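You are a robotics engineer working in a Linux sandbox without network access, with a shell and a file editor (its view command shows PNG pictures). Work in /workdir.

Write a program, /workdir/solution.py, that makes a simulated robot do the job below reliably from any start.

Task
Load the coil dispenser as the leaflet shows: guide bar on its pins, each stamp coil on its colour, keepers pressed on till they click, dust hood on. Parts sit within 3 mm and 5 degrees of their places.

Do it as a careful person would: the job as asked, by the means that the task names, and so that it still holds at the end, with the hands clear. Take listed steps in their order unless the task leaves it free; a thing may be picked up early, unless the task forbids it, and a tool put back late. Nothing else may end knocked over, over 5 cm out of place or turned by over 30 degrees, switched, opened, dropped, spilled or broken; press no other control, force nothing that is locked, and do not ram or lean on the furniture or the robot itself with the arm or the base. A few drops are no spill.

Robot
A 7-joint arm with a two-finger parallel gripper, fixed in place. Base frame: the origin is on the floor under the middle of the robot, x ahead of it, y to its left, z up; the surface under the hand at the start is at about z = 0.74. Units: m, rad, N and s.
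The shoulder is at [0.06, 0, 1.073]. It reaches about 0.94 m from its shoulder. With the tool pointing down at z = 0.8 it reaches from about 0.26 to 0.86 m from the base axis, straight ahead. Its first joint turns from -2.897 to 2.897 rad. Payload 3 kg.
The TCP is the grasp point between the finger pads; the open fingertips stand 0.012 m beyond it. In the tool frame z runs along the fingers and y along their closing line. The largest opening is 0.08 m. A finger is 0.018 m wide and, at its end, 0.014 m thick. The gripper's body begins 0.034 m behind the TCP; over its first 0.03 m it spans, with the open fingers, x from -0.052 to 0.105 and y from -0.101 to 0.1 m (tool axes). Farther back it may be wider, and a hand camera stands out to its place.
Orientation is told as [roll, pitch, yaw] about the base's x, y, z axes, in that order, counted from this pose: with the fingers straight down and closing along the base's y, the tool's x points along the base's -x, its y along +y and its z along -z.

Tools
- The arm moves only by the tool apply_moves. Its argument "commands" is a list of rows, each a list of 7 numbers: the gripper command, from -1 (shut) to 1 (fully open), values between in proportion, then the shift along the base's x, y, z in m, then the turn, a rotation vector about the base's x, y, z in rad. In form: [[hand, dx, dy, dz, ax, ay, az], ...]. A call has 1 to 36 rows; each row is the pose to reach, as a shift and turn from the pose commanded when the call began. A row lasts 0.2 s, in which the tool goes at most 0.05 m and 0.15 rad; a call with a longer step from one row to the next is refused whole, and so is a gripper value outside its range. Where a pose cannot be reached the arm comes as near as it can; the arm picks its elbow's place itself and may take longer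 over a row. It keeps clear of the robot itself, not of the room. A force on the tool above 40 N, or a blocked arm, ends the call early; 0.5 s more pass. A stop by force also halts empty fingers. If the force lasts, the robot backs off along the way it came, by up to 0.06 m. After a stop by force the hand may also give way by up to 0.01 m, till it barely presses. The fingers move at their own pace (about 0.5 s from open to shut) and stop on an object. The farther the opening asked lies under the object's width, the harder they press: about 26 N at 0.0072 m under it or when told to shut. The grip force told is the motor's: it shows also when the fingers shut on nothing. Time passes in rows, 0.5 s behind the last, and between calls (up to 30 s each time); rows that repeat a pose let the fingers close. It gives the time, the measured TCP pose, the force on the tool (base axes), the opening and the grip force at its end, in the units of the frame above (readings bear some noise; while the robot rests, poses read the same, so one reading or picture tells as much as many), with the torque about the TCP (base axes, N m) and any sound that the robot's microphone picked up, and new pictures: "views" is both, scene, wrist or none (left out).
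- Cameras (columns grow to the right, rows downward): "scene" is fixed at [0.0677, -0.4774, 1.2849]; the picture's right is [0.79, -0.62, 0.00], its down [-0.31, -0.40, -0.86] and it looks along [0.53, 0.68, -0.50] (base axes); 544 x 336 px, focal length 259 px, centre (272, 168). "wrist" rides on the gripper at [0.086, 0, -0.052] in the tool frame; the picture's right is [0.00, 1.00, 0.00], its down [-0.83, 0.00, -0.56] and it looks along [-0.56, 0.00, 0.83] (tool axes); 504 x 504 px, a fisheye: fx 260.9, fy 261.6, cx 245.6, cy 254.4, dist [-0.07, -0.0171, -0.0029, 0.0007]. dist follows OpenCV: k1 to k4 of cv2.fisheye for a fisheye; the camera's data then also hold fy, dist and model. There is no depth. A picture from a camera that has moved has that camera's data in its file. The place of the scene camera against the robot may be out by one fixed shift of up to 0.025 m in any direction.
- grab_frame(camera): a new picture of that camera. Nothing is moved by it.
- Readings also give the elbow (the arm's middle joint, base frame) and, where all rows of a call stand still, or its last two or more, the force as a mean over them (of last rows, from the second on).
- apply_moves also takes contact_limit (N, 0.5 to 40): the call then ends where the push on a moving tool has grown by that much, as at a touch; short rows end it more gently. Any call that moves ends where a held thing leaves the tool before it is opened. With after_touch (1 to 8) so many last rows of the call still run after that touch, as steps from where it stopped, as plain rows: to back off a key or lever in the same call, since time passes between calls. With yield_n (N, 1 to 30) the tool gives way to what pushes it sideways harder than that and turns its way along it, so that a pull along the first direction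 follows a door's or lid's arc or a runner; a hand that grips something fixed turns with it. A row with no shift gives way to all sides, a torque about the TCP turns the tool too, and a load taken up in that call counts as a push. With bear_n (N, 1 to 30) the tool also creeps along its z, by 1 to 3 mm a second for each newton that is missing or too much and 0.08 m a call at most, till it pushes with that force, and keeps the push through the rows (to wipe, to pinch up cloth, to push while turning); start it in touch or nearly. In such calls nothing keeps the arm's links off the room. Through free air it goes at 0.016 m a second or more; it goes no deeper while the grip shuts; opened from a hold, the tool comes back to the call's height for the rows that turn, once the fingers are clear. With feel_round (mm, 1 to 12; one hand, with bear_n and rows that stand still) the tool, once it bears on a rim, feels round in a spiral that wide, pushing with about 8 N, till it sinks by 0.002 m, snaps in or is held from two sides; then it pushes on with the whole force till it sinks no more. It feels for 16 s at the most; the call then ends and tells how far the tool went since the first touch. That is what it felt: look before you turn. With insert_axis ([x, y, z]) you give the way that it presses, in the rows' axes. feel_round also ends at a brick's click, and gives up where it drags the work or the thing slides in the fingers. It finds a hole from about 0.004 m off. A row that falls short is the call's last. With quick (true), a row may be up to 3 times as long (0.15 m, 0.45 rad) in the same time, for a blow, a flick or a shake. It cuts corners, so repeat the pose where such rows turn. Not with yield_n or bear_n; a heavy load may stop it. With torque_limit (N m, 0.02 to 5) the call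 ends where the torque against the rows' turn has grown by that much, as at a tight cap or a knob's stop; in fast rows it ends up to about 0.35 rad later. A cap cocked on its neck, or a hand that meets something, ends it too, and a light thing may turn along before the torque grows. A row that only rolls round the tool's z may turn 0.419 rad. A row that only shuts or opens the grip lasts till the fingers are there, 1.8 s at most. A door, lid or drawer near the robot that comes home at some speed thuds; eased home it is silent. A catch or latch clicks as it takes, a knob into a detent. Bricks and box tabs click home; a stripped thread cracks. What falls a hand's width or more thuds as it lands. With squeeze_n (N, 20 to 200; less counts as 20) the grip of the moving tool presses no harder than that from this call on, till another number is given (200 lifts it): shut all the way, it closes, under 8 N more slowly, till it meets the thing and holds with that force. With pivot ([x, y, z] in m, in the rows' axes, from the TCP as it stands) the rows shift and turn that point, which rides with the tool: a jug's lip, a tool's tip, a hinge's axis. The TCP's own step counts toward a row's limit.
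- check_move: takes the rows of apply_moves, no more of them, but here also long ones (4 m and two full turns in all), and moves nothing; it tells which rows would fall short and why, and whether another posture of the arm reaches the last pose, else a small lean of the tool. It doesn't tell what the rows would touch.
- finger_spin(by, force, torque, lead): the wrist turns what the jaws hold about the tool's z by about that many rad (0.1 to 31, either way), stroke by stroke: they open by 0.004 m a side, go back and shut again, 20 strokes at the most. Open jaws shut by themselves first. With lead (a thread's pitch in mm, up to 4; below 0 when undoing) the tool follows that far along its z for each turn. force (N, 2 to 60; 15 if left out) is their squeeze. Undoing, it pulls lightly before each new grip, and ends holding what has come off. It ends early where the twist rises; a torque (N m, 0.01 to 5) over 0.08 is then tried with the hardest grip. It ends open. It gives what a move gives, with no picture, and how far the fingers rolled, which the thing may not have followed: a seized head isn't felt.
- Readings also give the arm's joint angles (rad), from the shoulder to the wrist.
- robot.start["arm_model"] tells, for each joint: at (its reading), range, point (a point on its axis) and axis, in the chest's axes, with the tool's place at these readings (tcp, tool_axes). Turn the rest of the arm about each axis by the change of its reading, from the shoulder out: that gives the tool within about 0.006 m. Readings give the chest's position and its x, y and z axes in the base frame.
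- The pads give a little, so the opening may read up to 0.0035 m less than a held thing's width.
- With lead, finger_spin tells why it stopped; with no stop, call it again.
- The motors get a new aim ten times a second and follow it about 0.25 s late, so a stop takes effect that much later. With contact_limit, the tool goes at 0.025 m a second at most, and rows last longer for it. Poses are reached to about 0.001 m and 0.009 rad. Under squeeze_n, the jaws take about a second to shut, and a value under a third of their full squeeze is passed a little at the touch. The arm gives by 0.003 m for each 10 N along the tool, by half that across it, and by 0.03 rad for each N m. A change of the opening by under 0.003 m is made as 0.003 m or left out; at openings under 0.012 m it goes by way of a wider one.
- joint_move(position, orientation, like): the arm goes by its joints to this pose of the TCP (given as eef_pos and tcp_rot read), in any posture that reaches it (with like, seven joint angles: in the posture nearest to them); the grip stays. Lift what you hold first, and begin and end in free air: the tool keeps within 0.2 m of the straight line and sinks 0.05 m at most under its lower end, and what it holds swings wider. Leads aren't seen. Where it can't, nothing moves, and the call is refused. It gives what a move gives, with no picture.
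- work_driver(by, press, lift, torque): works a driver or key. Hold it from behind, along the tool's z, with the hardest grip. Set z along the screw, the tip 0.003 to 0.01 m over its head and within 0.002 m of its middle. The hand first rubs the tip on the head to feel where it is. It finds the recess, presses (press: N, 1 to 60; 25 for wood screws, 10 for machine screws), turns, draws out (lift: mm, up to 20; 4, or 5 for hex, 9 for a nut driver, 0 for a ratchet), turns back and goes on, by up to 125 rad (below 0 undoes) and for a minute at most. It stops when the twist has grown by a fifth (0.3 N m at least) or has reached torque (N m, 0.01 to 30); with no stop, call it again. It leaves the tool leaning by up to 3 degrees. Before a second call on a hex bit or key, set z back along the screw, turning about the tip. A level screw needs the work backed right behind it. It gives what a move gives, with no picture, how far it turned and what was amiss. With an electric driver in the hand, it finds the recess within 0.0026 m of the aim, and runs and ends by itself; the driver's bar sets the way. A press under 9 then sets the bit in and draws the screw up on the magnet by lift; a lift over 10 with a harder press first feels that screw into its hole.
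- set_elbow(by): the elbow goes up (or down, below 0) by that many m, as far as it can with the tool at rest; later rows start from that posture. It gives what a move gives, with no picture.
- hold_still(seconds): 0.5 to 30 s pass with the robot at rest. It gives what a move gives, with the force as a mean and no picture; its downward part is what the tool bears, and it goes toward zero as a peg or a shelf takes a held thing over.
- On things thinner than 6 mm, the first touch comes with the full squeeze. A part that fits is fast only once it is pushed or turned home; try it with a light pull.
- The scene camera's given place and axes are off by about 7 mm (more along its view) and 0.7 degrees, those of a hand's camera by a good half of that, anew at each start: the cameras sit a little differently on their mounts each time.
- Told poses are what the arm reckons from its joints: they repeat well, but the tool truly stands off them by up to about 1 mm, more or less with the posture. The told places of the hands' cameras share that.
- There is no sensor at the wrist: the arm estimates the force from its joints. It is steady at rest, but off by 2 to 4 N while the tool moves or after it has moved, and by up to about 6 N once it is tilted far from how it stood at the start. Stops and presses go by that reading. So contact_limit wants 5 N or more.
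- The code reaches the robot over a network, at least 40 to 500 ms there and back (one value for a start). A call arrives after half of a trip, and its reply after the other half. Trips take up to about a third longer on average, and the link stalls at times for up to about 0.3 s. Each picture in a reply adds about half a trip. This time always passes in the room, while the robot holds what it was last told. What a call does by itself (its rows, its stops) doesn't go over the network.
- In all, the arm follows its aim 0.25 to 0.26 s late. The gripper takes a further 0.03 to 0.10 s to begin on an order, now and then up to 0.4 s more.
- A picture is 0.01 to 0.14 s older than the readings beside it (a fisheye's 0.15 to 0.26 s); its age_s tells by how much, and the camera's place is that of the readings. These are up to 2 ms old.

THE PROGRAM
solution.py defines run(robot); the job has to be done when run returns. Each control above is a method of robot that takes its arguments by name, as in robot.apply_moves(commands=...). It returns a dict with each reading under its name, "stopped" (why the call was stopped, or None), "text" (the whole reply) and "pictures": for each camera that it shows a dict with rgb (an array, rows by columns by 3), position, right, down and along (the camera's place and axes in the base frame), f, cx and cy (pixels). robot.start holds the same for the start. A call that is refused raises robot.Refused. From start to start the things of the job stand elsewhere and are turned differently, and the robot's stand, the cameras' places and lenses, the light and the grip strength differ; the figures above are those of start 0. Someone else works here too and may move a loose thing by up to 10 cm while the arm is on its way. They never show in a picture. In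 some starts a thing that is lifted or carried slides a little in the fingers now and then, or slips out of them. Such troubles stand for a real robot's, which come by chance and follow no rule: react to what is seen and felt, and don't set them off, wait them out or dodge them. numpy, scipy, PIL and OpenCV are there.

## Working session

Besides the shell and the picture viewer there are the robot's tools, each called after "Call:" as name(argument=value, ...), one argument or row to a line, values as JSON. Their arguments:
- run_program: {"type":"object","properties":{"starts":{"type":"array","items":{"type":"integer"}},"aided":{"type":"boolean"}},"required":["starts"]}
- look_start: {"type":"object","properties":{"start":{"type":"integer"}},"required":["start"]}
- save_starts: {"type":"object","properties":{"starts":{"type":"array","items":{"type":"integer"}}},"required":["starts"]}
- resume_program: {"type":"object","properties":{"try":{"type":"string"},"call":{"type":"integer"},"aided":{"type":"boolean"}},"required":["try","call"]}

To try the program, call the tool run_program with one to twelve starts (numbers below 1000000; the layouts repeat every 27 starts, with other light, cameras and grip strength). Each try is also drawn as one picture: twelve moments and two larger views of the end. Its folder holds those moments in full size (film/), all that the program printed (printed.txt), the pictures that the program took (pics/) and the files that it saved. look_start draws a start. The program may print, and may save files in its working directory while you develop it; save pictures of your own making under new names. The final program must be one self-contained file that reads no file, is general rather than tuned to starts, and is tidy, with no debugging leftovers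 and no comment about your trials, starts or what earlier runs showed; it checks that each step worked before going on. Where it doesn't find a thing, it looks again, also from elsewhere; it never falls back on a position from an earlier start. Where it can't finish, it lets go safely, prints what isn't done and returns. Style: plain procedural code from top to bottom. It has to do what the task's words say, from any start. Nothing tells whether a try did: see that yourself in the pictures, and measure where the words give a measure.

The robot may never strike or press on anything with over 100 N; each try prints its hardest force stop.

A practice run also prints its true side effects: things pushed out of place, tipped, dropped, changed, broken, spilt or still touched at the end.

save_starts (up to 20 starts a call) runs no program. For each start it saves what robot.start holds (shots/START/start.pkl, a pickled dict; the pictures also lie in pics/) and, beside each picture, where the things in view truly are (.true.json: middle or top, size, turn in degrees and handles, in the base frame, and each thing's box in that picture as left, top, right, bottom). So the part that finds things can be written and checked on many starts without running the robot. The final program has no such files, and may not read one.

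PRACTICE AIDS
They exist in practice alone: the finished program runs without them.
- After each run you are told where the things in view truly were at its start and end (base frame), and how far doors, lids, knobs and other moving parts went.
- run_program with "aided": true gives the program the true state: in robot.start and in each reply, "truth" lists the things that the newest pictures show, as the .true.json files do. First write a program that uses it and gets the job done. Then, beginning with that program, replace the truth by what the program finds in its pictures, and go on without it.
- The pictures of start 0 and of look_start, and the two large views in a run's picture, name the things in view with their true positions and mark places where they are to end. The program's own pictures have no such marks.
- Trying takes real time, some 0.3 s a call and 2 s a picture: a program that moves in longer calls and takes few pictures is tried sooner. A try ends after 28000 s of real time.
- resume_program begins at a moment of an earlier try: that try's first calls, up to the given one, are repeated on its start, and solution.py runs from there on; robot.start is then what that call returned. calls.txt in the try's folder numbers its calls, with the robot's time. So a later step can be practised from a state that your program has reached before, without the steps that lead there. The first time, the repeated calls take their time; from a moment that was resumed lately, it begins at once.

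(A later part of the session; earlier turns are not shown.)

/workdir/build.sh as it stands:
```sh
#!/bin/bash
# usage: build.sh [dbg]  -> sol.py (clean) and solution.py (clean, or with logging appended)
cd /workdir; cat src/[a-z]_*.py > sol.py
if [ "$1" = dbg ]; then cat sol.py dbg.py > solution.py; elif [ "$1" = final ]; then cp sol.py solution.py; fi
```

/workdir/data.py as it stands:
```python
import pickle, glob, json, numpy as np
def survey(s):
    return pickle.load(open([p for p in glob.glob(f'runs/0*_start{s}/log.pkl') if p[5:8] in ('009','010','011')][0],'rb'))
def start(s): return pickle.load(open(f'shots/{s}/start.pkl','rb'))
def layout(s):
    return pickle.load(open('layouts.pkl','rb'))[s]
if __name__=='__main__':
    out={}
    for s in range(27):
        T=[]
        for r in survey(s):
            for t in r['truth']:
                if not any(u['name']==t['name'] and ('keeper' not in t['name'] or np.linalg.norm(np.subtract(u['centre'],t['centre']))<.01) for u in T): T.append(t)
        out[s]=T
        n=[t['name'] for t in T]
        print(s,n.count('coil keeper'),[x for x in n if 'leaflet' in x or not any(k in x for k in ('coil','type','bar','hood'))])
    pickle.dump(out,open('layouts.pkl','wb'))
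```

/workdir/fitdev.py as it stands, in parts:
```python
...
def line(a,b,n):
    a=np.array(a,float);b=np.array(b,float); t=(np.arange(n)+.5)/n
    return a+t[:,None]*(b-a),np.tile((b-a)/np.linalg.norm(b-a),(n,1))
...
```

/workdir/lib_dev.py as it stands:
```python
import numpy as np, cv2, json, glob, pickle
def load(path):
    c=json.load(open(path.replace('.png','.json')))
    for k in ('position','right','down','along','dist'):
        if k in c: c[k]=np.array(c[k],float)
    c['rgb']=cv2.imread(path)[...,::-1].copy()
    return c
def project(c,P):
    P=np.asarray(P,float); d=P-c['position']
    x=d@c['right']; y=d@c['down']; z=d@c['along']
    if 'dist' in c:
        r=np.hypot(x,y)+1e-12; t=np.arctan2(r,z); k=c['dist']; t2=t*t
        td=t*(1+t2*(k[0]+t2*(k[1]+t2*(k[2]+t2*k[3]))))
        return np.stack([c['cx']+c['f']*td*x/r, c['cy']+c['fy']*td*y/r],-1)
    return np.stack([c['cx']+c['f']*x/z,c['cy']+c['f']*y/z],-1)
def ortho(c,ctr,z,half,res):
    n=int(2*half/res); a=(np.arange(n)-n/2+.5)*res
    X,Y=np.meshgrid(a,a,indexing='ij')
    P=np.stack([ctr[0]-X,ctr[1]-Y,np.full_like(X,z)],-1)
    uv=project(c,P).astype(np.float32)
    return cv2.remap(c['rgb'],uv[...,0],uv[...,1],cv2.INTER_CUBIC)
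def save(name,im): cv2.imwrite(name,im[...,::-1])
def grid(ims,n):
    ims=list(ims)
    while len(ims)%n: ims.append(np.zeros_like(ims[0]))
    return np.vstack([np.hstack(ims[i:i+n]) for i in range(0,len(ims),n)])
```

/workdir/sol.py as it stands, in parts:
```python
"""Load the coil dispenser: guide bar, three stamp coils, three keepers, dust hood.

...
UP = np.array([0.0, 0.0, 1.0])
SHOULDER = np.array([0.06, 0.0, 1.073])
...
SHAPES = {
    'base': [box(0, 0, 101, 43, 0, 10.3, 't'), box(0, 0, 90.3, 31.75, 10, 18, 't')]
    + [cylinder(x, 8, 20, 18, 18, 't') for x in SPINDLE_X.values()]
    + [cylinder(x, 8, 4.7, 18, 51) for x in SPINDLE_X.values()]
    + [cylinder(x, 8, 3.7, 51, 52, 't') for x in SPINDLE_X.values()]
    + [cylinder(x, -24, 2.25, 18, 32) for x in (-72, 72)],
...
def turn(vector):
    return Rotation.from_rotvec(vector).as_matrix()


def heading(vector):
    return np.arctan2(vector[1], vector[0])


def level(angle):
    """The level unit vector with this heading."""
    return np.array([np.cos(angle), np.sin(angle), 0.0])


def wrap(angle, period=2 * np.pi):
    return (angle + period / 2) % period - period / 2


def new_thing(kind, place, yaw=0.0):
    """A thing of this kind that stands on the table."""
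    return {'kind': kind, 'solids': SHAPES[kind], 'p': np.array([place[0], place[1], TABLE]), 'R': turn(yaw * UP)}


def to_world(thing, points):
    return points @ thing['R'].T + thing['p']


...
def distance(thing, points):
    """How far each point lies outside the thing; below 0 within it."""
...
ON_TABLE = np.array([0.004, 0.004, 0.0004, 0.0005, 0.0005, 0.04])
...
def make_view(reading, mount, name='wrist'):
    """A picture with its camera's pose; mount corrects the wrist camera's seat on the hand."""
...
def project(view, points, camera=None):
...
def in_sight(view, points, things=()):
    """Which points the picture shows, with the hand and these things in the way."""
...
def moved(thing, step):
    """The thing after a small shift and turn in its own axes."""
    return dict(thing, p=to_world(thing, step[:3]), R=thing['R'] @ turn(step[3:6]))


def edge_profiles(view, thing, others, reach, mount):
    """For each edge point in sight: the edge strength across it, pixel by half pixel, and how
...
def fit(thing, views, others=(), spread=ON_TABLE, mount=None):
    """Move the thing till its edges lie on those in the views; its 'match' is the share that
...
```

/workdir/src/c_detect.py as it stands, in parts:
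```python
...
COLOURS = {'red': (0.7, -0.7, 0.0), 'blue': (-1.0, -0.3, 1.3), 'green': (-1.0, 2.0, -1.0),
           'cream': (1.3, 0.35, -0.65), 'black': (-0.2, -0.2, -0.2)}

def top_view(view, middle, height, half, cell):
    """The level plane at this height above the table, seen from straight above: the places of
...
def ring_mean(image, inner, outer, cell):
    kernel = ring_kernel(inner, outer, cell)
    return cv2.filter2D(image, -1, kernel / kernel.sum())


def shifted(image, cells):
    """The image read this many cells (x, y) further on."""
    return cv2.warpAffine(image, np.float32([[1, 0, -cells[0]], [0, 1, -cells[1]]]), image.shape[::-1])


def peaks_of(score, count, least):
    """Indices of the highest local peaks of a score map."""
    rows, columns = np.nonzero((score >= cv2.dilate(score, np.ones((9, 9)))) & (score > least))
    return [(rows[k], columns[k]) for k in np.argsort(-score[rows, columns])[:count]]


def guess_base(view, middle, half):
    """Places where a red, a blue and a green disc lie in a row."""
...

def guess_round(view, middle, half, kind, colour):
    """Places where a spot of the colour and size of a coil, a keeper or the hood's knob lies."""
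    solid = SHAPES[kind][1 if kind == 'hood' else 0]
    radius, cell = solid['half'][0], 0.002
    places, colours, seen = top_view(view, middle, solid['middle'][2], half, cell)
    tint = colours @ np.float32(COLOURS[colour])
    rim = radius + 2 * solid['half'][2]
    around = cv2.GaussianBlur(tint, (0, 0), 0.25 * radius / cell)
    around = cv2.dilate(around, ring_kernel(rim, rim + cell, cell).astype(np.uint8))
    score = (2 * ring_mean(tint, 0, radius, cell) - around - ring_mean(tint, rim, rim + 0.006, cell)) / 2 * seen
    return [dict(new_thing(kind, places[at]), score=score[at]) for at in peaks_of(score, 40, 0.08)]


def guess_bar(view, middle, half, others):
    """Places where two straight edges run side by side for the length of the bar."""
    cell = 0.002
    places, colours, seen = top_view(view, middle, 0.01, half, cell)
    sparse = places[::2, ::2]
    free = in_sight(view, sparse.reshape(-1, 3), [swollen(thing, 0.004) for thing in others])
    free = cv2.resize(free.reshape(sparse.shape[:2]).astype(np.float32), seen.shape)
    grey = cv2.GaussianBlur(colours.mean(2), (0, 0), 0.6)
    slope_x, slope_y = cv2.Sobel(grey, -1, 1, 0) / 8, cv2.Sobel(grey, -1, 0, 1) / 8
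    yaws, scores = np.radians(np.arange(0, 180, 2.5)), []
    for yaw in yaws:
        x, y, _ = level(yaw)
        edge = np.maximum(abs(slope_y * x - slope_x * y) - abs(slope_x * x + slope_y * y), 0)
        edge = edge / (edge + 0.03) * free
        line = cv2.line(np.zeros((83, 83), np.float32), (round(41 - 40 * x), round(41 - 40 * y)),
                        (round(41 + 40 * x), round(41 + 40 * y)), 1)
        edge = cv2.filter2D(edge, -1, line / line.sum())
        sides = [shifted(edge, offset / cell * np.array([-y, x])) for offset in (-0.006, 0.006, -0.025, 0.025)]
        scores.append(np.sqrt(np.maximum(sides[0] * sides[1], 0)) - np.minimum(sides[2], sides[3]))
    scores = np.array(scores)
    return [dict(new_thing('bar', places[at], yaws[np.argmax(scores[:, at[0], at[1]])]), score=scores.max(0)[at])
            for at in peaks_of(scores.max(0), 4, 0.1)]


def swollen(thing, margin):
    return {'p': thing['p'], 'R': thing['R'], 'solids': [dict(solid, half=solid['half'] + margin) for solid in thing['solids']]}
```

```bash
cd /workdir; python3 - <<'EOF'
s=open('src/c_detect.py').read()
s=s.replace("""        line = cv2.line(np.zeros((83, 83), np.float32), (round(41 - 40 * x), round(41 - 40 * y)),
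                        (round(41 + 40 * x), round(41 + 40 * y)), 1)
        edge = cv2.filter2D(edge, -1, line / line.sum())
""","""        edge = line_mean(edge, yaw, 0.16, cell)
""")
s=s.replace("""def shifted(image""","""def line_mean(image, yaw, length, cell):
    half = round(length / 2 / cell)
    ends = [tuple(round(half + side * half * v) for v in level(yaw)[:2]) for side in (-1, 1)]
    kernel = cv2.line(np.zeros((2 * half + 1,) * 2, np.float32), *ends, 1)
    return cv2.filter2D(image, -1, kernel / kernel.sum(), borderType=cv2.BORDER_CONSTANT)


def shifted(image""")
s=s.replace("'black': (-0.2, -0.2, -0.2)}","'black': (-0.2, -0.2, -0.2), 'paper': (2.0, 0.3, -1.7), 'plaster': (1.0, 0.4, -0.4)}")
s=s.replace("""def swollen""","""def find_border(views, middle, colour, length, headings):
    \"\"\"The straight line of this length across which the table gives way to the colour, going
    along one of the headings: its middle, that heading, and how plain it is (0 to 1).\"\"\"
    cell, slopes, count = 0.004, 0, 0
    for view in views:
        places, colours, seen = top_view(view, middle, 0, 0.6, cell)
        tint = cv2.GaussianBlur(colours @ np.float32(COLOURS[colour]), (0, 0), 1.2)
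        slopes = slopes + np.dstack([cv2.Sobel(tint, -1, 1, 0), cv2.Sobel(tint, -1, 0, 1)]) / 8 * seen[..., None]
        count = count + seen
    slopes = (slopes / np.maximum(count, 1)[..., None]).astype(np.float32)
    size = np.linalg.norm(slopes, axis=2) + 0.01
    scores = np.array([line_mean(slopes @ np.float32(level(yaw)[:2]) / size, yaw + np.pi / 2, length, cell) for yaw in headings])
    best = np.unravel_index(np.argmax(scores), scores.shape)
    return places[best[1:]], headings[best[0]], scores[best]


def swollen""")
open('src/c_detect.py','w').write(s)
EOF
./build.sh; cat > t_cal2.py <<'EOF'
from sol import *
from data import *
M=pickle.load(open('mounts.pkl','rb'))
tr=lambda r:[t for t in r['truth'] if 'base' in t['name']][0]
o=[]
for s in range(27):
    L=[r for r in survey(s) if r['tag']!='hub']; b=tr(L[-1]); L=[r for r in L if tr(r)['centre']==b['centre']]
    V=[make_view(r,M[s]) for r in L]; g=fit(new_thing('base',b['centre'],np.radians(b['yaw'])),V,mount=M[s]); g=fit(g,V,mount=M[s])
    o.append(np.degrees(wrap(heading(g['R'][:,0])-np.radians(b['yaw']))))
print(np.round(o,1)); pickle.dump(M,open('mounts2.pkl','wb'))
EOF
cat > t_leaf.py <<'EOF'
from sol import *
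from data import *
import time
np.set_printoptions(precision=1,suppress=True,linewidth=200)
M=pickle.load(open('mounts2.pkl','rb'))
for s in range(27):
    L=survey(s); T={t['name']:t for t in layout(s)}; V=[make_view(r,M[s]) for r in L]; t0=time.time()
    b=T['coil dispenser base']['centre']; az=heading(b); lf=T['dispenser leaflet']; ly=np.radians(lf['yaw'])+np.pi/2
    ly=az+wrap(ly-az,np.pi); foot=np.array(lf['centre'])-0.097*level(ly)
    p,yaw,sc=find_border(V[:3],0.7*level(az),'paper',0.42,az+np.radians(np.arange(-30,31,1.5)))
    th=new_thing('leaflet',p,yaw); th['R']=th['R']@turn([0,np.radians(30),0])
    f=fit(th,V[:6],spread=np.array([.004,.015,.002,.003,.01,.015]))
    e=lambda p:1000*((p-foot)@turn(ly*UP))[:2]
    q,wy,ws=find_border(V[:3],0.7*level(az),'plaster',0.6,yaw+np.pi/2+np.radians(np.arange(-8,8.1,1)))
    ty=np.round(ly/(np.pi/4))*np.pi/4
    print(s,'leaf %.2f'%sc,e(p),'%.1f'%np.degrees(yaw-ly),'fit %.2f'%f['match'],e(f['p']),'z%.1f'%(1000*(f['p'][2]-.74)),'%.1f'%np.degrees(heading(f['R'][:,1])-np.pi/2-ly),'tilt %.1f'%np.degrees(np.arccos(f['R'][2,2])),'| wall %.2f d %.3f %.1f'%(ws,q@level(ty+np.pi/2),np.degrees(wy-ty-np.pi/2)),'%.1fs'%(time.time()-t0))
EOF
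OMP_NUM_THREADS=1 python3 t_cal2.py; OMP_NUM_THREADS=1 python3 t_leaf.py
```

```text
[-0.5 -0.4  0.4 -0.3 -0.4 -0.1  0.4 -0.1 -0.1 -0.4  0.2 -0.1 -0.1  0.4
  0.1 -0.1  0.2 -0.9 -0.3  0.1  0.   0.  -0.1 -0.3  0.2  0.1 -0.4]
0 leaf 0.85 [5.5 1.9] 0.4 fit 0.93 [-0.5  0.1] z4.6 0.0 tilt 30.5 | wall 0.84 d 0.436 0.4 1.7s
1 leaf 0.82 [ 5.  -5.5] -0.1 fit 0.93 [-1.4 -2.8] z4.3 -0.6 tilt 29.8 | wall 0.84 d 0.337 -1.1 1.5s
2 leaf 0.85 [6.8 3.2] -0.7 fit 0.95 [0.2 2.6] z4.4 -0.9 tilt 30.5 | wall 0.85 d 0.385 0.3 1.5s
3 leaf 0.86 [ 280.5 -310.6] 5.7 fit 0.49 [ 281.8 -332.2] z-1.7 6.0 tilt 30.6 | wall 0.85 d 0.385 -0.3 1.5s
4 leaf 0.84 [10.5 -1.5] -0.7 fit 0.93 [-0.2 -2.3] z7.2 -0.6 tilt 30.5 | wall 0.83 d 0.338 0.3 1.6s
5 leaf 0.85 [7.  0.9] 0.7 fit 0.94 [0.9 0. ] z3.7 -0.2 tilt 30.3 | wall 0.84 d 0.484 -0.3 1.4s
6 leaf 0.83 [2.9 1.2] 0.8 fit 0.88 [-0.4  2.5] z4.6 0.0 tilt 30.2 | wall 0.83 d 0.481 -0.2 1.5s
7 leaf 0.73 [  5.9 -48. ] -0.3 fit 0.93 [0.6 1.6] z4.6 -0.8 tilt 30.4 | wall 0.84 d 0.387 -0.3 1.9s
8 leaf 0.86 [ 280.5 -290.7] 5.1 fit 0.40 [ 280.1 -293.9] z0.9 4.4 tilt 31.0 | wall 0.84 d 0.435 0.1 1.7s
9 leaf 0.86 [6.2 1.5] 0.5 fit 0.92 [-0.3 -0.6] z4.9 -0.6 tilt 30.1 | wall 0.83 d 0.585 -0.5 1.8s
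10 leaf 0.87 [ 5.6 -6.1] 0.1 fit 0.96 [0.6 0.1] z4.9 0.4 tilt 30.0 | wall 0.85 d 0.487 0.1 1.5s
11 leaf 0.88 [ 298.7 -302. ] -1.6 fit 0.57 [ 301.9 -333.4] z-1.4 -2.4 tilt 30.9 | wall 0.85 d 0.436 0.4 1.5s
12 leaf 0.83 [ 7.1 -4. ] -0.2 fit 0.95 [1.6 0.7] z3.3 -0.6 tilt 30.2 | wall 0.87 d 0.388 -0.2 1.7s
13 leaf 0.84 [ 8.  -0.3] 0.7 fit 0.95 [-0.4  0.3] z4.6 -0.2 tilt 30.6 | wall 0.85 d 0.433 -0.3 1.5s
14 leaf 0.84 [  6.4 -54.9] -0.8 fit 0.93 [-1.   0.2] z5.3 0.2 tilt 30.7 | wall 0.83 d 0.437 0.2 1.5s
15 leaf 0.65 [ 265.4 -145.7] 9.8 fit 0.42 [ 269.7 -143. ] z-3.9 11.1 tilt 30.2 | wall 0.80 d 0.489 1.8 1.5s
16 leaf 0.85 [ 8.8 -1.4] -1.3 fit 0.95 [1.9 2.4] z4.1 -1.2 tilt 30.3 | wall 0.84 d 0.435 -0.3 1.5s
17 leaf 0.85 [  5.9 -11. ] -1.2 fit 0.93 [-0.6 -3. ] z4.3 -1.3 tilt 29.5 | wall 0.84 d 0.529 -0.2 1.4s
18 leaf 0.84 [ 282.9 -301.3] 5.4 fit 0.50 [ 285.  -325.2] z-1.9 5.6 tilt 30.2 | wall 0.84 d 0.487 0.4 1.4s
19 leaf 0.85 [ 8.5 -1.8] 0.8 fit 0.95 [2.1 2.6] z4.7 0.2 tilt 29.8 | wall 0.85 d 0.388 0.8 1.4s
20 leaf 0.86 [ 6.  -7.1] -0.0 fit 0.98 [0.4 0.6] z4.8 -0.3 tilt 30.0 | wall 0.85 d 0.435 -0.0 1.4s
21 leaf 0.85 [ 5.6 -4.2] -1.0 fit 0.96 [ 0.8 -0.1] z3.8 -0.8 tilt 29.8 | wall 0.86 d 0.435 -1.0 1.4s
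22 leaf 0.85 [4.6 0.3] 0.2 fit 0.93 [-0.2  2.4] z4.8 -0.7 tilt 30.3 | wall 0.85 d 0.534 0.2 1.4s
23 leaf 0.83 [9.4 0.3] 0.6 fit 0.92 [2.  2.4] z4.3 -0.7 tilt 30.3 | wall 0.84 d 0.388 -0.4 1.4s
24 leaf 0.86 [5.9 1.5] -0.2 fit 0.96 [ 0.6 -0.9] z3.8 0.1 tilt 29.7 | wall 0.84 d 0.436 -0.2 1.4s
25 leaf 0.85 [ 279.5 -300.3] 6.2 fit 0.48 [ 281.8 -322.7] z-1.6 4.4 tilt 30.4 | wall 0.83 d 0.434 -0.8 1.4s
26 leaf 0.86 [6.9 1.1] -0.2 fit 0.97 [-0.2  1.7] z4.6 -0.5 tilt 29.9 | wall 0.83 d 0.435 -0.2 1.4s
```

```bash
cd /workdir; python3 - <<'EOF'
s=open('src/c_detect.py').read()
s=s.replace("def find_border(","def guess_borders(").replace('''"""The straight line of this length across which the table gives way to the colour, going
    along one of the headings: its middle, that heading, and how plain it is (0 to 1)."""''','''"""Straight lines of this length across which the table gives way to the colour, going
    along one of the headings: the middle of each, and that heading."""''')
s=s.replace("""    best = np.unravel_index(np.argmax(scores), scores.shape)
    return places[best[1:]], headings[best[0]], scores[best]
""","""    return [(places[at], headings[np.argmax(scores[:, at[0], at[1]])]) for at in peaks_of(scores.max(0), 8, 0.4)]


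def find_leaflet(views, azimuth):
    found = []
    for place, yaw in guess_borders(views, 0.5 * level(azimuth), 'paper', 0.42, azimuth + np.radians(np.arange(-36, 37, 1.5))):
        leaflet = new_thing('leaflet', place - 0.006 * level(yaw), yaw)
        leaflet = moved(leaflet, np.array([0, 0, 0.0045, 0, np.radians(30), 0]))
        found.append(fit(leaflet, views, spread=np.array([0.004, 0.015, 0.002, 0.003, 0.01, 0.015])))
    return best_of(found, 0.72)


def find_wall(views, facing):
    \"\"\"The wall along the table's left edge, with its window sill.\"\"\"
    lines = guess_borders(views, 0.6 * level(facing), 'plaster', 0.6, facing + np.radians(np.arange(80, 101)))
    return new_thing('wall', lines[0][0], lines[0][1] - np.pi / 2) if lines else None


def best_of(things, least):
    return max((thing for thing in things if thing['match'] > least), key=lambda thing: thing['match'], default=None)
""")
open('src/c_detect.py','w').write(s)
EOF
./build.sh; cat > t_parts.py <<'EOF'
from sol import *
from data import *
import time,sys
np.set_printoptions(precision=1,suppress=True,linewidth=200)
M=pickle.load(open('mounts2.pkl','rb'))
W={}
for s in range(27):
    L=survey(s); T={t['name']:t for t in layout(s)}; V=[make_view(r,M[s]) for r in L[:3]]; t0=time.time()
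    b=T['coil dispenser base']; az=heading(b['centre']); base=new_thing('base',b['centre'],np.radians(b['yaw']))
    lf=find_leaflet(V,az); wall=find_wall(V,heading(lf['R'][:,0])); W[s]=(lf,wall)
    fixed=[base,lf,wall]; o='%d L%.2f %.0f'%(s,lf['match'],1000*(np.linalg.norm(lf['p'][:2]-T['dispenser leaflet']['centre'][:2])-.097))
    def ok(g): return in_any(g)
    for kind,col,name in (('coil','red','red stamp coil'),('coil','blue','blue stamp coil'),('coil','green','green stamp coil'),('keeper','cream','coil keeper'),('hood','black','dust hood')):
        tp=[t['centre'][:2] for t in layout(s) if t['name']==name]; good=[0]*len(tp); bad=0; err=0
        for v in V:
            G=guess_round(v,0.65*level(az+.1),0.5,kind,col)
            for g in G:
                c=(g['p']+SHAPES[kind][1 if kind=='hood' else 0]['middle'])[None]
                if np.hypot(*(g['p']-SHOULDER)[:2])>0.95 or not in_sight(v,c,[swollen(lf,.005),wall])[0] or distance(base,g['p'][None])[0]<0.008: continue
                d=np.linalg.norm(np.array(tp)-g['p'][:2],axis=1)
                if d.min()<0.015: good[d.argmin()]=max(good[d.argmin()],g['score']); err=max(err,d.min())
                else: bad=max(bad,g['score'])
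        o+=' |%s %s/%.2f e%.0f'%(col[:2],' '.join('%.2f'%x for x in good),bad,err*1000)
    print(o,'%.1fs'%(time.time()-t0))
pickle.dump(W,open('fixed.pkl','wb'))
EOF
OMP_NUM_THREADS=1 python3 t_parts.py
```

```text
0 L0.95 2 |re 0.35/0.00 e4 |bl 0.50/0.13 e7 |gr 0.39/0.00 e7 |cr 0.38 0.42 0.44/0.26 e9 |bl 0.42/0.43 e5 5.1s
1 L0.95 2 |re 0.31/0.17 e9 |bl 0.53/0.14 e8 |gr 0.44/0.00 e10 |cr 0.41 0.47 0.45/0.63 e10 |bl 0.46/0.35 e12 5.1s
2 L0.95 1 |re 0.45/0.00 e10 |bl 0.46/0.15 e3 |gr 0.36/0.00 e14 |cr 0.45 0.44 0.42/0.77 e8 |bl 0.44/0.45 e11 5.9s
3 L0.95 1 |re 0.50/0.09 e9 |bl 0.42/0.12 e3 |gr 0.44/0.00 e7 |cr 0.47 0.43 0.44/0.42 e10 |bl 0.48/0.50 e10 5.7s
4 L0.95 0 |re 0.41/0.00 e9 |bl 0.25/0.12 e10 |gr 0.48/0.00 e12 |cr 0.44 0.48 0.44/0.55 e13 |bl 0.45/0.40 e5 5.2s
5 L0.94 -0 |re 0.43/0.00 e5 |bl 0.46/0.12 e4 |gr 0.52/0.00 e8 |cr 0.45 0.36 0.43/0.59 e12 |bl 0.40/0.56 e8 5.6s
6 L0.90 2 |re 0.34/0.00 e5 |bl 0.32/0.14 e7 |gr 0.46/0.00 e8 |cr 0.44 0.40 0.47/0.64 e9 |bl 0.47/0.45 e7 5.9s
7 L0.94 0 |re 0.40/0.00 e8 |bl 0.50/0.12 e9 |gr 0.52/0.00 e4 |cr 0.41 0.43 0.44/0.65 e13 |bl 0.50/0.49 e8 5.6s
8 L0.96 1 |re 0.49/0.00 e10 |bl 0.45/0.14 e3 |gr 0.00/0.28 e0 |cr 0.42 0.42 0.44/0.66 e11 |bl 0.46/0.57 e5 5.7s
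9 L0.93 2 |re 0.41/0.00 e7 |bl 0.42/0.11 e5 |gr 0.43/0.00 e9 |cr 0.43 0.43 0.47/0.91 e14 |bl 0.43/0.45 e11 5.3s
10 L0.96 1 |re 0.49/0.00 e10 |bl 0.46/0.12 e6 |gr 0.53/0.00 e10 |cr 0.43 0.52 0.45/0.76 e10 |bl 0.51/0.57 e7 7.0s
11 L0.95 2 |re 0.35/0.13 e4 |bl 0.44/0.13 e3 |gr 0.51/0.00 e8 |cr 0.39 0.38 0.37/0.28 e10 |bl 0.45/0.40 e6 5.5s
12 L0.94 -2 |re 0.42/0.00 e6 |bl 0.45/0.10 e4 |gr 0.42/0.00 e10 |cr 0.43 0.43 0.42/0.21 e8 |bl 0.38/0.44 e8 5.2s
13 L0.94 1 |re 0.46/0.08 e9 |bl 0.45/0.15 e5 |gr 0.51/0.00 e9 |cr 0.43 0.45 0.47/0.72 e9 |bl 0.51/0.51 e9 5.1s
14 L0.95 2 |re 0.45/0.00 e10 |bl 0.45/0.11 e5 |gr 0.53/0.00 e8 |cr 0.40 0.48 0.40/0.69 e9 |bl 0.47/0.46 e8 5.6sTraceback (most recent call last):
  File "/workdir/t_parts.py", line 10, in <module>
    lf=find_leaflet(V,az); wall=find_wall(V,heading(lf['R'][:,0])); W[s]=(lf,wall)
                                                    ~~^^^^^
TypeError: 'NoneType' object is not subscriptable
```

```bash
cd /workdir; OMP_NUM_THREADS=1 python3 -c "
from sol import *
from data import *
import lib_dev
M=pickle.load(open('mounts2.pkl','rb'))
s=15;L=survey(s); T={t['name']:t for t in layout(s)}; V=[make_view(r,M[s]) for r in L[:3]]
az=heading(T['coil dispenser base']['centre'])
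for p,y in guess_borders(V, 0.5 * level(az), 'paper', 0.42, az + np.radians(np.arange(-36, 37, 1.5))): print(p.round(3),round(np.degrees(y)))
print(T['dispenser leaflet'])
lib_dev.save('v/a.png',np.hstack([v['rgb'][::-1,::-1] for v in V]))
"
```

```text
[0.623 0.655 0.74 ] 40
[0.683 0.579 0.74 ] 46
[0.591 0.551 0.74 ] 40
[0.731 0.819 0.74 ] 68
[0.663 0.463 0.74 ] 40
[0.075 0.351 0.74 ] 47
[0.723 0.283 0.74 ] 46
[0.687 0.727 0.74 ] 11
{'name': 'dispenser leaflet', 'centre': [0.681, 0.71, 0.873], 'size': [0.42, 0.193, 0.265], 'yaw': -45.0, 'tilt': 0, 'foot_top_z': [0.74, 1.005]}
```

View /workdir/v/a.png

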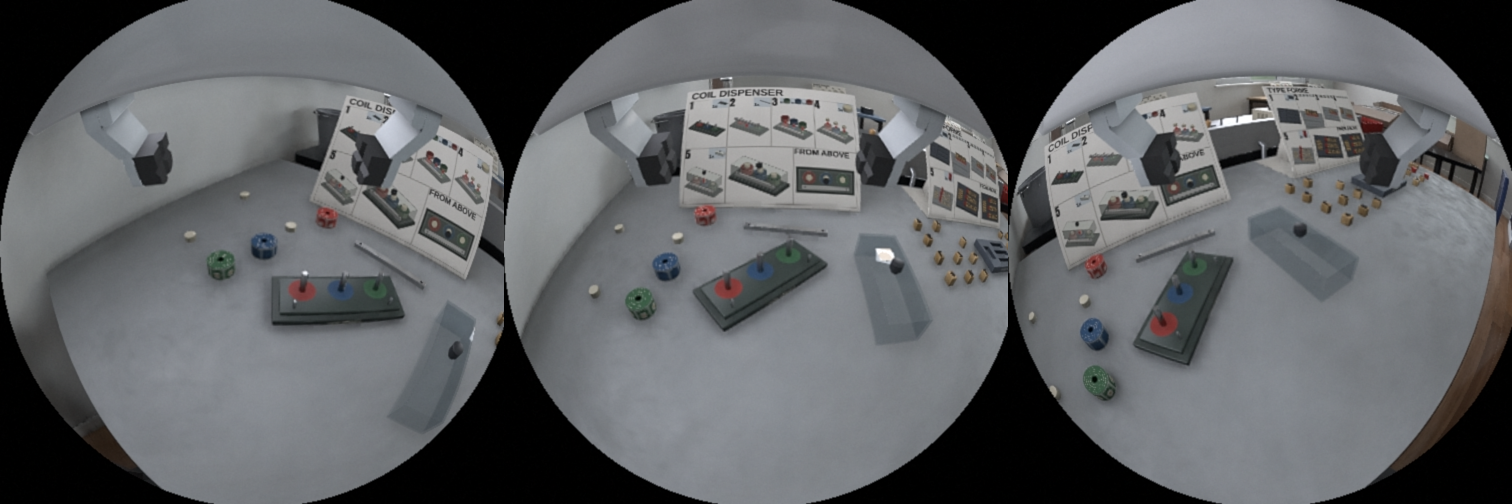

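```bash
cd /workdir; python3 - <<'EOF'
s=open('src/c_detect.py').read()
a=s.index("def find_leaflet"); b=s.index("def find_wall")
s=s[:a]+'''def find_leaflet(views, azimuth):
    """The leaflet, which leans back by 30 degrees behind the parts."""
    feet = guess_borders(views, 0.5 * level(azimuth), 'paper', 0.42, azimuth + np.radians(np.arange(-36, 37, 1.5)))
    found = []
    for aside in (0, 0.05, -0.05, 0.1, -0.1):
        for place, yaw in feet:
            leaflet = moved(new_thing('leaflet', place, yaw), np.array([-0.006, aside, 0.0045, 0, np.pi / 6, 0]))
            leaflet = fit(leaflet, views, spread=np.array([0.006, 0.02, 0.004, 0.015, 0.01, 0.03]))
            found.append(fit(leaflet, views, spread=np.array([0.003, 0.01, 0.002, 0.005, 0.01, 0.01])))
            if found[-1]['match'] > 0.85:
                return found[-1]
    return best_of(found, 0.72)


'''+s[b:]
s=s.replace("""    score = (2 * ring_mean(tint, 0, radius, cell) - around - ring_mean(tint, rim, rim + 0.006, cell)) / 2 * seen
""","""    score = ring_mean(tint, 0, radius, cell) - (around + ring_mean(tint, rim, rim + 0.006, cell)) / 2
    score = cv2.GaussianBlur(np.maximum(score, 0), (0, 0), 0.4 * radius / cell) * seen
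""")
s+='''def find(name, views, things, middle, half):
    """Search the views for things like the named one, within half of middle; the best come first."""
    kind = name.split()[-1].rstrip('123')
    others = [thing for other, thing in things.items() if other != name]
    guesses = []
    for view in views:
        if kind == 'base':
            guesses += guess_base(view, middle, half)
        elif kind == 'bar':
            guesses += guess_bar(view, middle, half, others)
        else:
            colour = {'keeper': 'cream', 'hood': 'black'}.get(kind, name.split()[0])
            guesses += guess_round(view, middle, half, kind, colour, others)
    found, tried = [], []
    for guess in sorted(guesses, key=lambda guess: -guess['score']):
        if len(tried) < 6 and all(np.linalg.norm(guess['p'] - place) > 0.008 for place in tried):
            tried.append(guess['p'])
            if kind == 'hood':
                turned = [dict(guess, R=turn(yaw * UP)) for yaw in np.radians(np.arange(0, 180, 12))]
                guess = max(turned, key=lambda hood: outline_strength(hood, views, others))
            spread = ON_TABLE * [1.5, 1.5, 1, 1, 1, 2]
            found.append(fit(fit(guess, views, others, spread), views, others))
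    return sorted(found, key=lambda thing: -thing['match'])


def outline_strength(thing, views, others):
    strength = np.vstack([edge_profiles(view, thing, others, 5, None)[0] for view in views])
    return np.minimum(strength.max(1), 12).sum() / max(len(strength), 1)


'''
s=s.replace("def guess_round(view, middle, half, kind, colour):","def guess_round(view, middle, half, kind, colour, others):")
s=s.replace("""    return [dict(new_thing(kind, places[at]), score=score[at]) for at in peaks_of(score, 40, 0.08)]
""","""    others = [swollen(thing, 0.005) for thing in others]
    return [dict(new_thing(kind, places[at]), score=score[at]) for at in peaks_of(score, 60, 0.12)
            if np.hypot(*(places[at] - SHOULDER)[:2]) < 0.96 and in_sight(view, places[at][None], others)[0]]
""")
open('src/c_detect.py','w').write(s)
EOF
./build.sh; cat > t_parts.py <<'EOF'
from sol import *
from data import *
import time,sys
np.set_printoptions(precision=1,suppress=True,linewidth=200)
M=pickle.load(open('mounts2.pkl','rb'))
W={}
for s in range(int(sys.argv[1]),27,2):
    L=survey(s); T={t['name']:t for t in layout(s)}; V=[make_view(r,M[s]) for r in L[:3]]; t0=time.time()
    b=T['coil dispenser base']; az=heading(b['centre']); base=new_thing('base',b['centre'],np.radians(b['yaw']))
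    lf=find_leaflet(V,az); wall=find_wall(V,heading(lf['R'][:,0])); W[s]=(lf,wall)
    things=dict(base=base,leaflet=lf,wall=wall); o='%2d L%.2f %.0f'%(s,lf['match'],1000*(np.linalg.norm(lf['p'][:2]-T['dispenser leaflet']['centre'][:2])-.097))
    for nm,name in (('red coil','red stamp coil'),('blue coil','blue stamp coil'),('green coil','green stamp coil'),('hood','dust hood'),('keeper1','coil keeper'),('bar','guide bar')):
        tp=[t['centre'][:2] for t in layout(s) if t['name']==name]; good=[0]*len(tp); bad=(0,0); err=0
        for g in find(nm,V,things,0.65*level(az+.1),0.5):
            d=np.linalg.norm(np.array(tp)-g['p'][:2],axis=1)
            if nm in('hood','bar') and abs(wrap(heading(g['R'][:,0])-np.radians(T[name]['yaw']),np.pi))>0.06: d+=1
            if d.min()<0.008:
                if not good[d.argmin()]: good[d.argmin()]=g['match']; err=max(err,d.min()); things[nm if 'keep' not in nm else 'keeper%d'%d.argmin()]=g
            else: bad=max(bad,(g['match'],g['score']))
        o+=' |%s %s/%.2f,%.2f e%.0f'%(nm[:2],' '.join('%.2f'%x for x in good),*bad,err*1000)
    print(o.replace('0.','.').replace('/.00,.00',''),'%.0fs'%(time.time()-t0),flush=True)
pickle.dump(W,open('fixed%s.pkl'%sys.argv[1],'wb'))
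EOF
export OMP_NUM_THREADS=1; (python3 t_parts.py 0 > o0.txt & python3 t_parts.py 1 > o1.txt; wait); sort -n o0.txt o1.txt
```

```text
 0 L.94 2 |re .86 e1 |bl .84 e0 |gr .77 e1 |ho .67/.25,.23 e1 |ke .89 .85 .89/.77,.18 e1 |ba .98/.77,.60 e1 39s
 1 L.95 2 |re .79 e2 |bl .81/.58,.12 e1 |gr .80 e2 |ho .56/.43,.19 e3 |ke .82 .83 .86/.07,.22 e3 |ba .00/.81,.77 e0 39s
 2 L.95 1 |re .86 e0 |bl .84 e1 |gr .86 e1 |ho .71/.71,.21 e1 |ke .88 .90 .87/.55,.34 e1 |ba .97/.78,.65 e1 46s
 3 L.95 1 |re .84 e1 |bl .82 e1 |gr .83 e1 |ho .69/.42,.24 e1 |ke .86 .86 .91/.02,.19 e2 |ba .00/.79,.61 e0 46s
 4 L.96 1 |re .83 e4 |bl .00/.74,.13 e0 |gr .83 e3 |ho .69/.28,.28 e3 |ke .86 .89 .90/.55,.33 e4 |ba .00/.75,.71 e0 54s
 5 L.94 -0 |re .85 e1 |bl .87 e1 |gr .85 e0 |ho .00/.45,.39 e0 |ke .87 .87 .85/.77,.20 e3 |ba .00/.81,.66 e0 54s
 6 L.90 3 |re .80 e3 |bl .72 e4 |gr .80 e2 |ho .61/.42,.42 e2 |ke .84 .82 .86/.81,.17 e3 |ba .00/.75,.69 e0 35s
 7 L.94 0 |re .82 e2 |bl .85 e1 |gr .84 e0 |ho .75/.30,.36 e0 |ke .89 .85 .87/.76,.18 e1 |ba .00/.81,.64 e0 35s
 8 L.96 1 |re .87 e0 |bl .87 e1 |gr .85 e2 |ho .72/.49,.46 e2 |ke .88 .87 .87/.73,.25 e1 |ba .00/.85,.75 e0 40s
 9 L.93 2 |re .86 e1 |bl .83 e2 |gr .83 e1 |ho .64/.44,.33 e1 |ke .87 .89 .84/.70,.16 e2 |ba .97/.76,.82 e1 40s
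10 L.96 1 |re .88 e1 |bl .86 e2 |gr .85 e1 |ho .69/.49,.37 e1 |ke .87 .91 .88/.00,.21 e1 |ba .00/.78,.63 e0 46s
11 L.95 3 |re .85 e1 |bl .85 e1 |gr .85 e1 |ho .71/.52,.19 e1 |ke .86 .86 .84/.68,.21 e3 |ba .00/.85,.66 e0 47s
12 L.94 -2 |re .83 e1 |bl .77 e1 |gr .82 e1 |ho .68/.33,.37 e2 |ke .84 .82 .85/.00,.16 e1 |ba .95/.80,.68 e1 43s
13 L.95 1 |re .88 e0 |bl .85 e0 |gr .87 e0 |ho .76/.34,.41 e1 |ke .86 .87 .88/.58,.36 e2 |ba .00/.84,.60 e0 42s
14 L.95 2 |re .82 e1 |bl .83 e1 |gr .84 e0 |ho .66/.46,.17 e2 |ke .82 .86 .85/.59,.21 e1 |ba .00/.71,.51 e0 36s
15 L.96 0 |re .88 e1 |bl .84 e0 |gr .85 e0 |ho .67/.34,.22 e1 |ke .86 .87 .88/.77,.21 e1 |ba .00/.74,.65 e0 36s
16 L.95 -2 |re .84 e1 |bl .85 e1 |gr .88 e1 |ho .75/.46,.22 e1 |ke .86 .89 .85/.56,.38 e1 |ba .00/.81,.72 e0 37s
17 L.96 2 |re .83 e5 |bl .80 e5 |gr .84 e6 |ho .72/.65,.37 e3 |ke .80 .85 .85/.43,.18 e5 |ba .91/.79,.69 e4 37s
18 L.94 1 |re .85 e1 |bl .85 e3 |gr .86 e3 |ho .00/.42,.34 e0 |ke .87 .89 .88/.72,.20 e2 |ba .00/.85,.66 e0 39s
19 L.95 -1 |re .85 e2 |bl .83/.32,.15 e2 |gr .83 e3 |ho .71/.45,.18 e5 |ke .84 .83 .81/.67,.16 e5 |ba .00/.74,.55 e0 39s
20 L.98 -0 |re .88 e1 |bl .83 e2 |gr .85 e1 |ho .72/.35,.37 e1 |ke .88 .87 .87/.77,.17 e1 |ba .98/.79,.50 e0 40s
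21 L.97 -1 |re .86 e2 |bl .86/.60,.12 e1 |gr .84 e2 |ho .76/.71,.20 e1 |ke .85 .86 .89/.78,.24 e2 |ba .00/.77,.56 e0 40s
22 L.93 2 |re .83 e1 |bl .83 e1 |gr .84 e1 |ho .67/.47,.35 e0 |ke .87 .86 .85/.75,.17 e1 |ba .00/.80,.73 e0 34s
23 L.91 -1 |re .85 e2 |bl .82 e3 |gr .82 e3 |ho .74/.36,.40 e2 |ke .87 .81 .84/.02,.22 e2 |ba .91/.81,.71 e1 34s
24 L.97 0 |re .89 e0 |bl .87 e0 |gr .80 e1 |ho .72/.45,.32 e1 |ke .86 .84 .87/.77,.22 e3 |ba .00/.80,.74 e0 31s
25 L.94 2 |re .84 e2 |bl .82 e3 |gr .81 e2 |ho .70/.32,.37 e3 |ke .88 .85 .88/.76,.17 e3 |ba .00/.81,.73 e0 31s
26 L.97 0 |re .84 e0 |bl .84 e1 |gr .85 e1 |ho .71/.33,.40 e1 |ke .82 .86 .89/.77,.18 e1 |ba .90/.77,.73 e0 31s
```

```bash
cd /workdir; cat > t_bar.py <<'EOF'
from sol import *
from data import *
import lib_dev,sys,time
M=pickle.load(open('mounts2.pkl','rb')); W={**pickle.load(open('fixed0.pkl','rb')),**pickle.load(open('fixed1.pkl','rb'))}
ims=[]
for s in map(int,sys.argv[1:]):
    L=survey(s); T={t['name']:t for t in layout(s)}; V=[make_view(r,M[s]) for r in L[:6]]
    mk=lambda k,n:new_thing(k,T[n]['centre'],np.radians(T[n]['yaw']))
    others=[mk('base','coil dispenser base'),mk('hood','dust hood'),*W[s]]; az=heading(others[0]['p'])
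    v=V[1]; im=v['rgb'].copy(); t=time.time()
    for g in guess_bar(v,0.65*level(az+.1),0.5,others):
        a,b=project(v,to_world(g,np.array([[-.082,0,.01],[.082,0,.01]]))); cv2.line(im,tuple(a.astype(int)),tuple(b.astype(int)),(255,255,0),1); print(s,g['p'].round(2),round(g['score'],2),end='; ')
    print(time.time()-t)
    ims.append(im[::-1,::-1])
lib_dev.save('v/a.png',lib_dev.grid(ims,3))
EOF
OMP_NUM_THREADS=1 python3 t_bar.py 1 7 18
```

```text
1 [0.68 0.4  0.74] 0.52; 1 [0.67 0.39 0.74] 0.48; 1 [0.19 0.65 0.74] 0.47; 1 [0.3  0.75 0.74] 0.37; 10.59789752960205
7 [ 0.6  -0.09  0.74] 0.68; 7 [1.02 0.28 0.74] 0.66; 7 [ 0.74 -0.06  0.74] 0.62; 7 [0.73 0.37 0.74] 0.42; 8.286525964736938
18 [ 1.03 -0.34  0.74] 0.82; 18 [0.6  0.01 0.74] 0.66; 18 [ 1.1  -0.36  0.74] 0.66; 18 [ 1.11 -0.35  0.74] 0.66; 8.030128002166748
```

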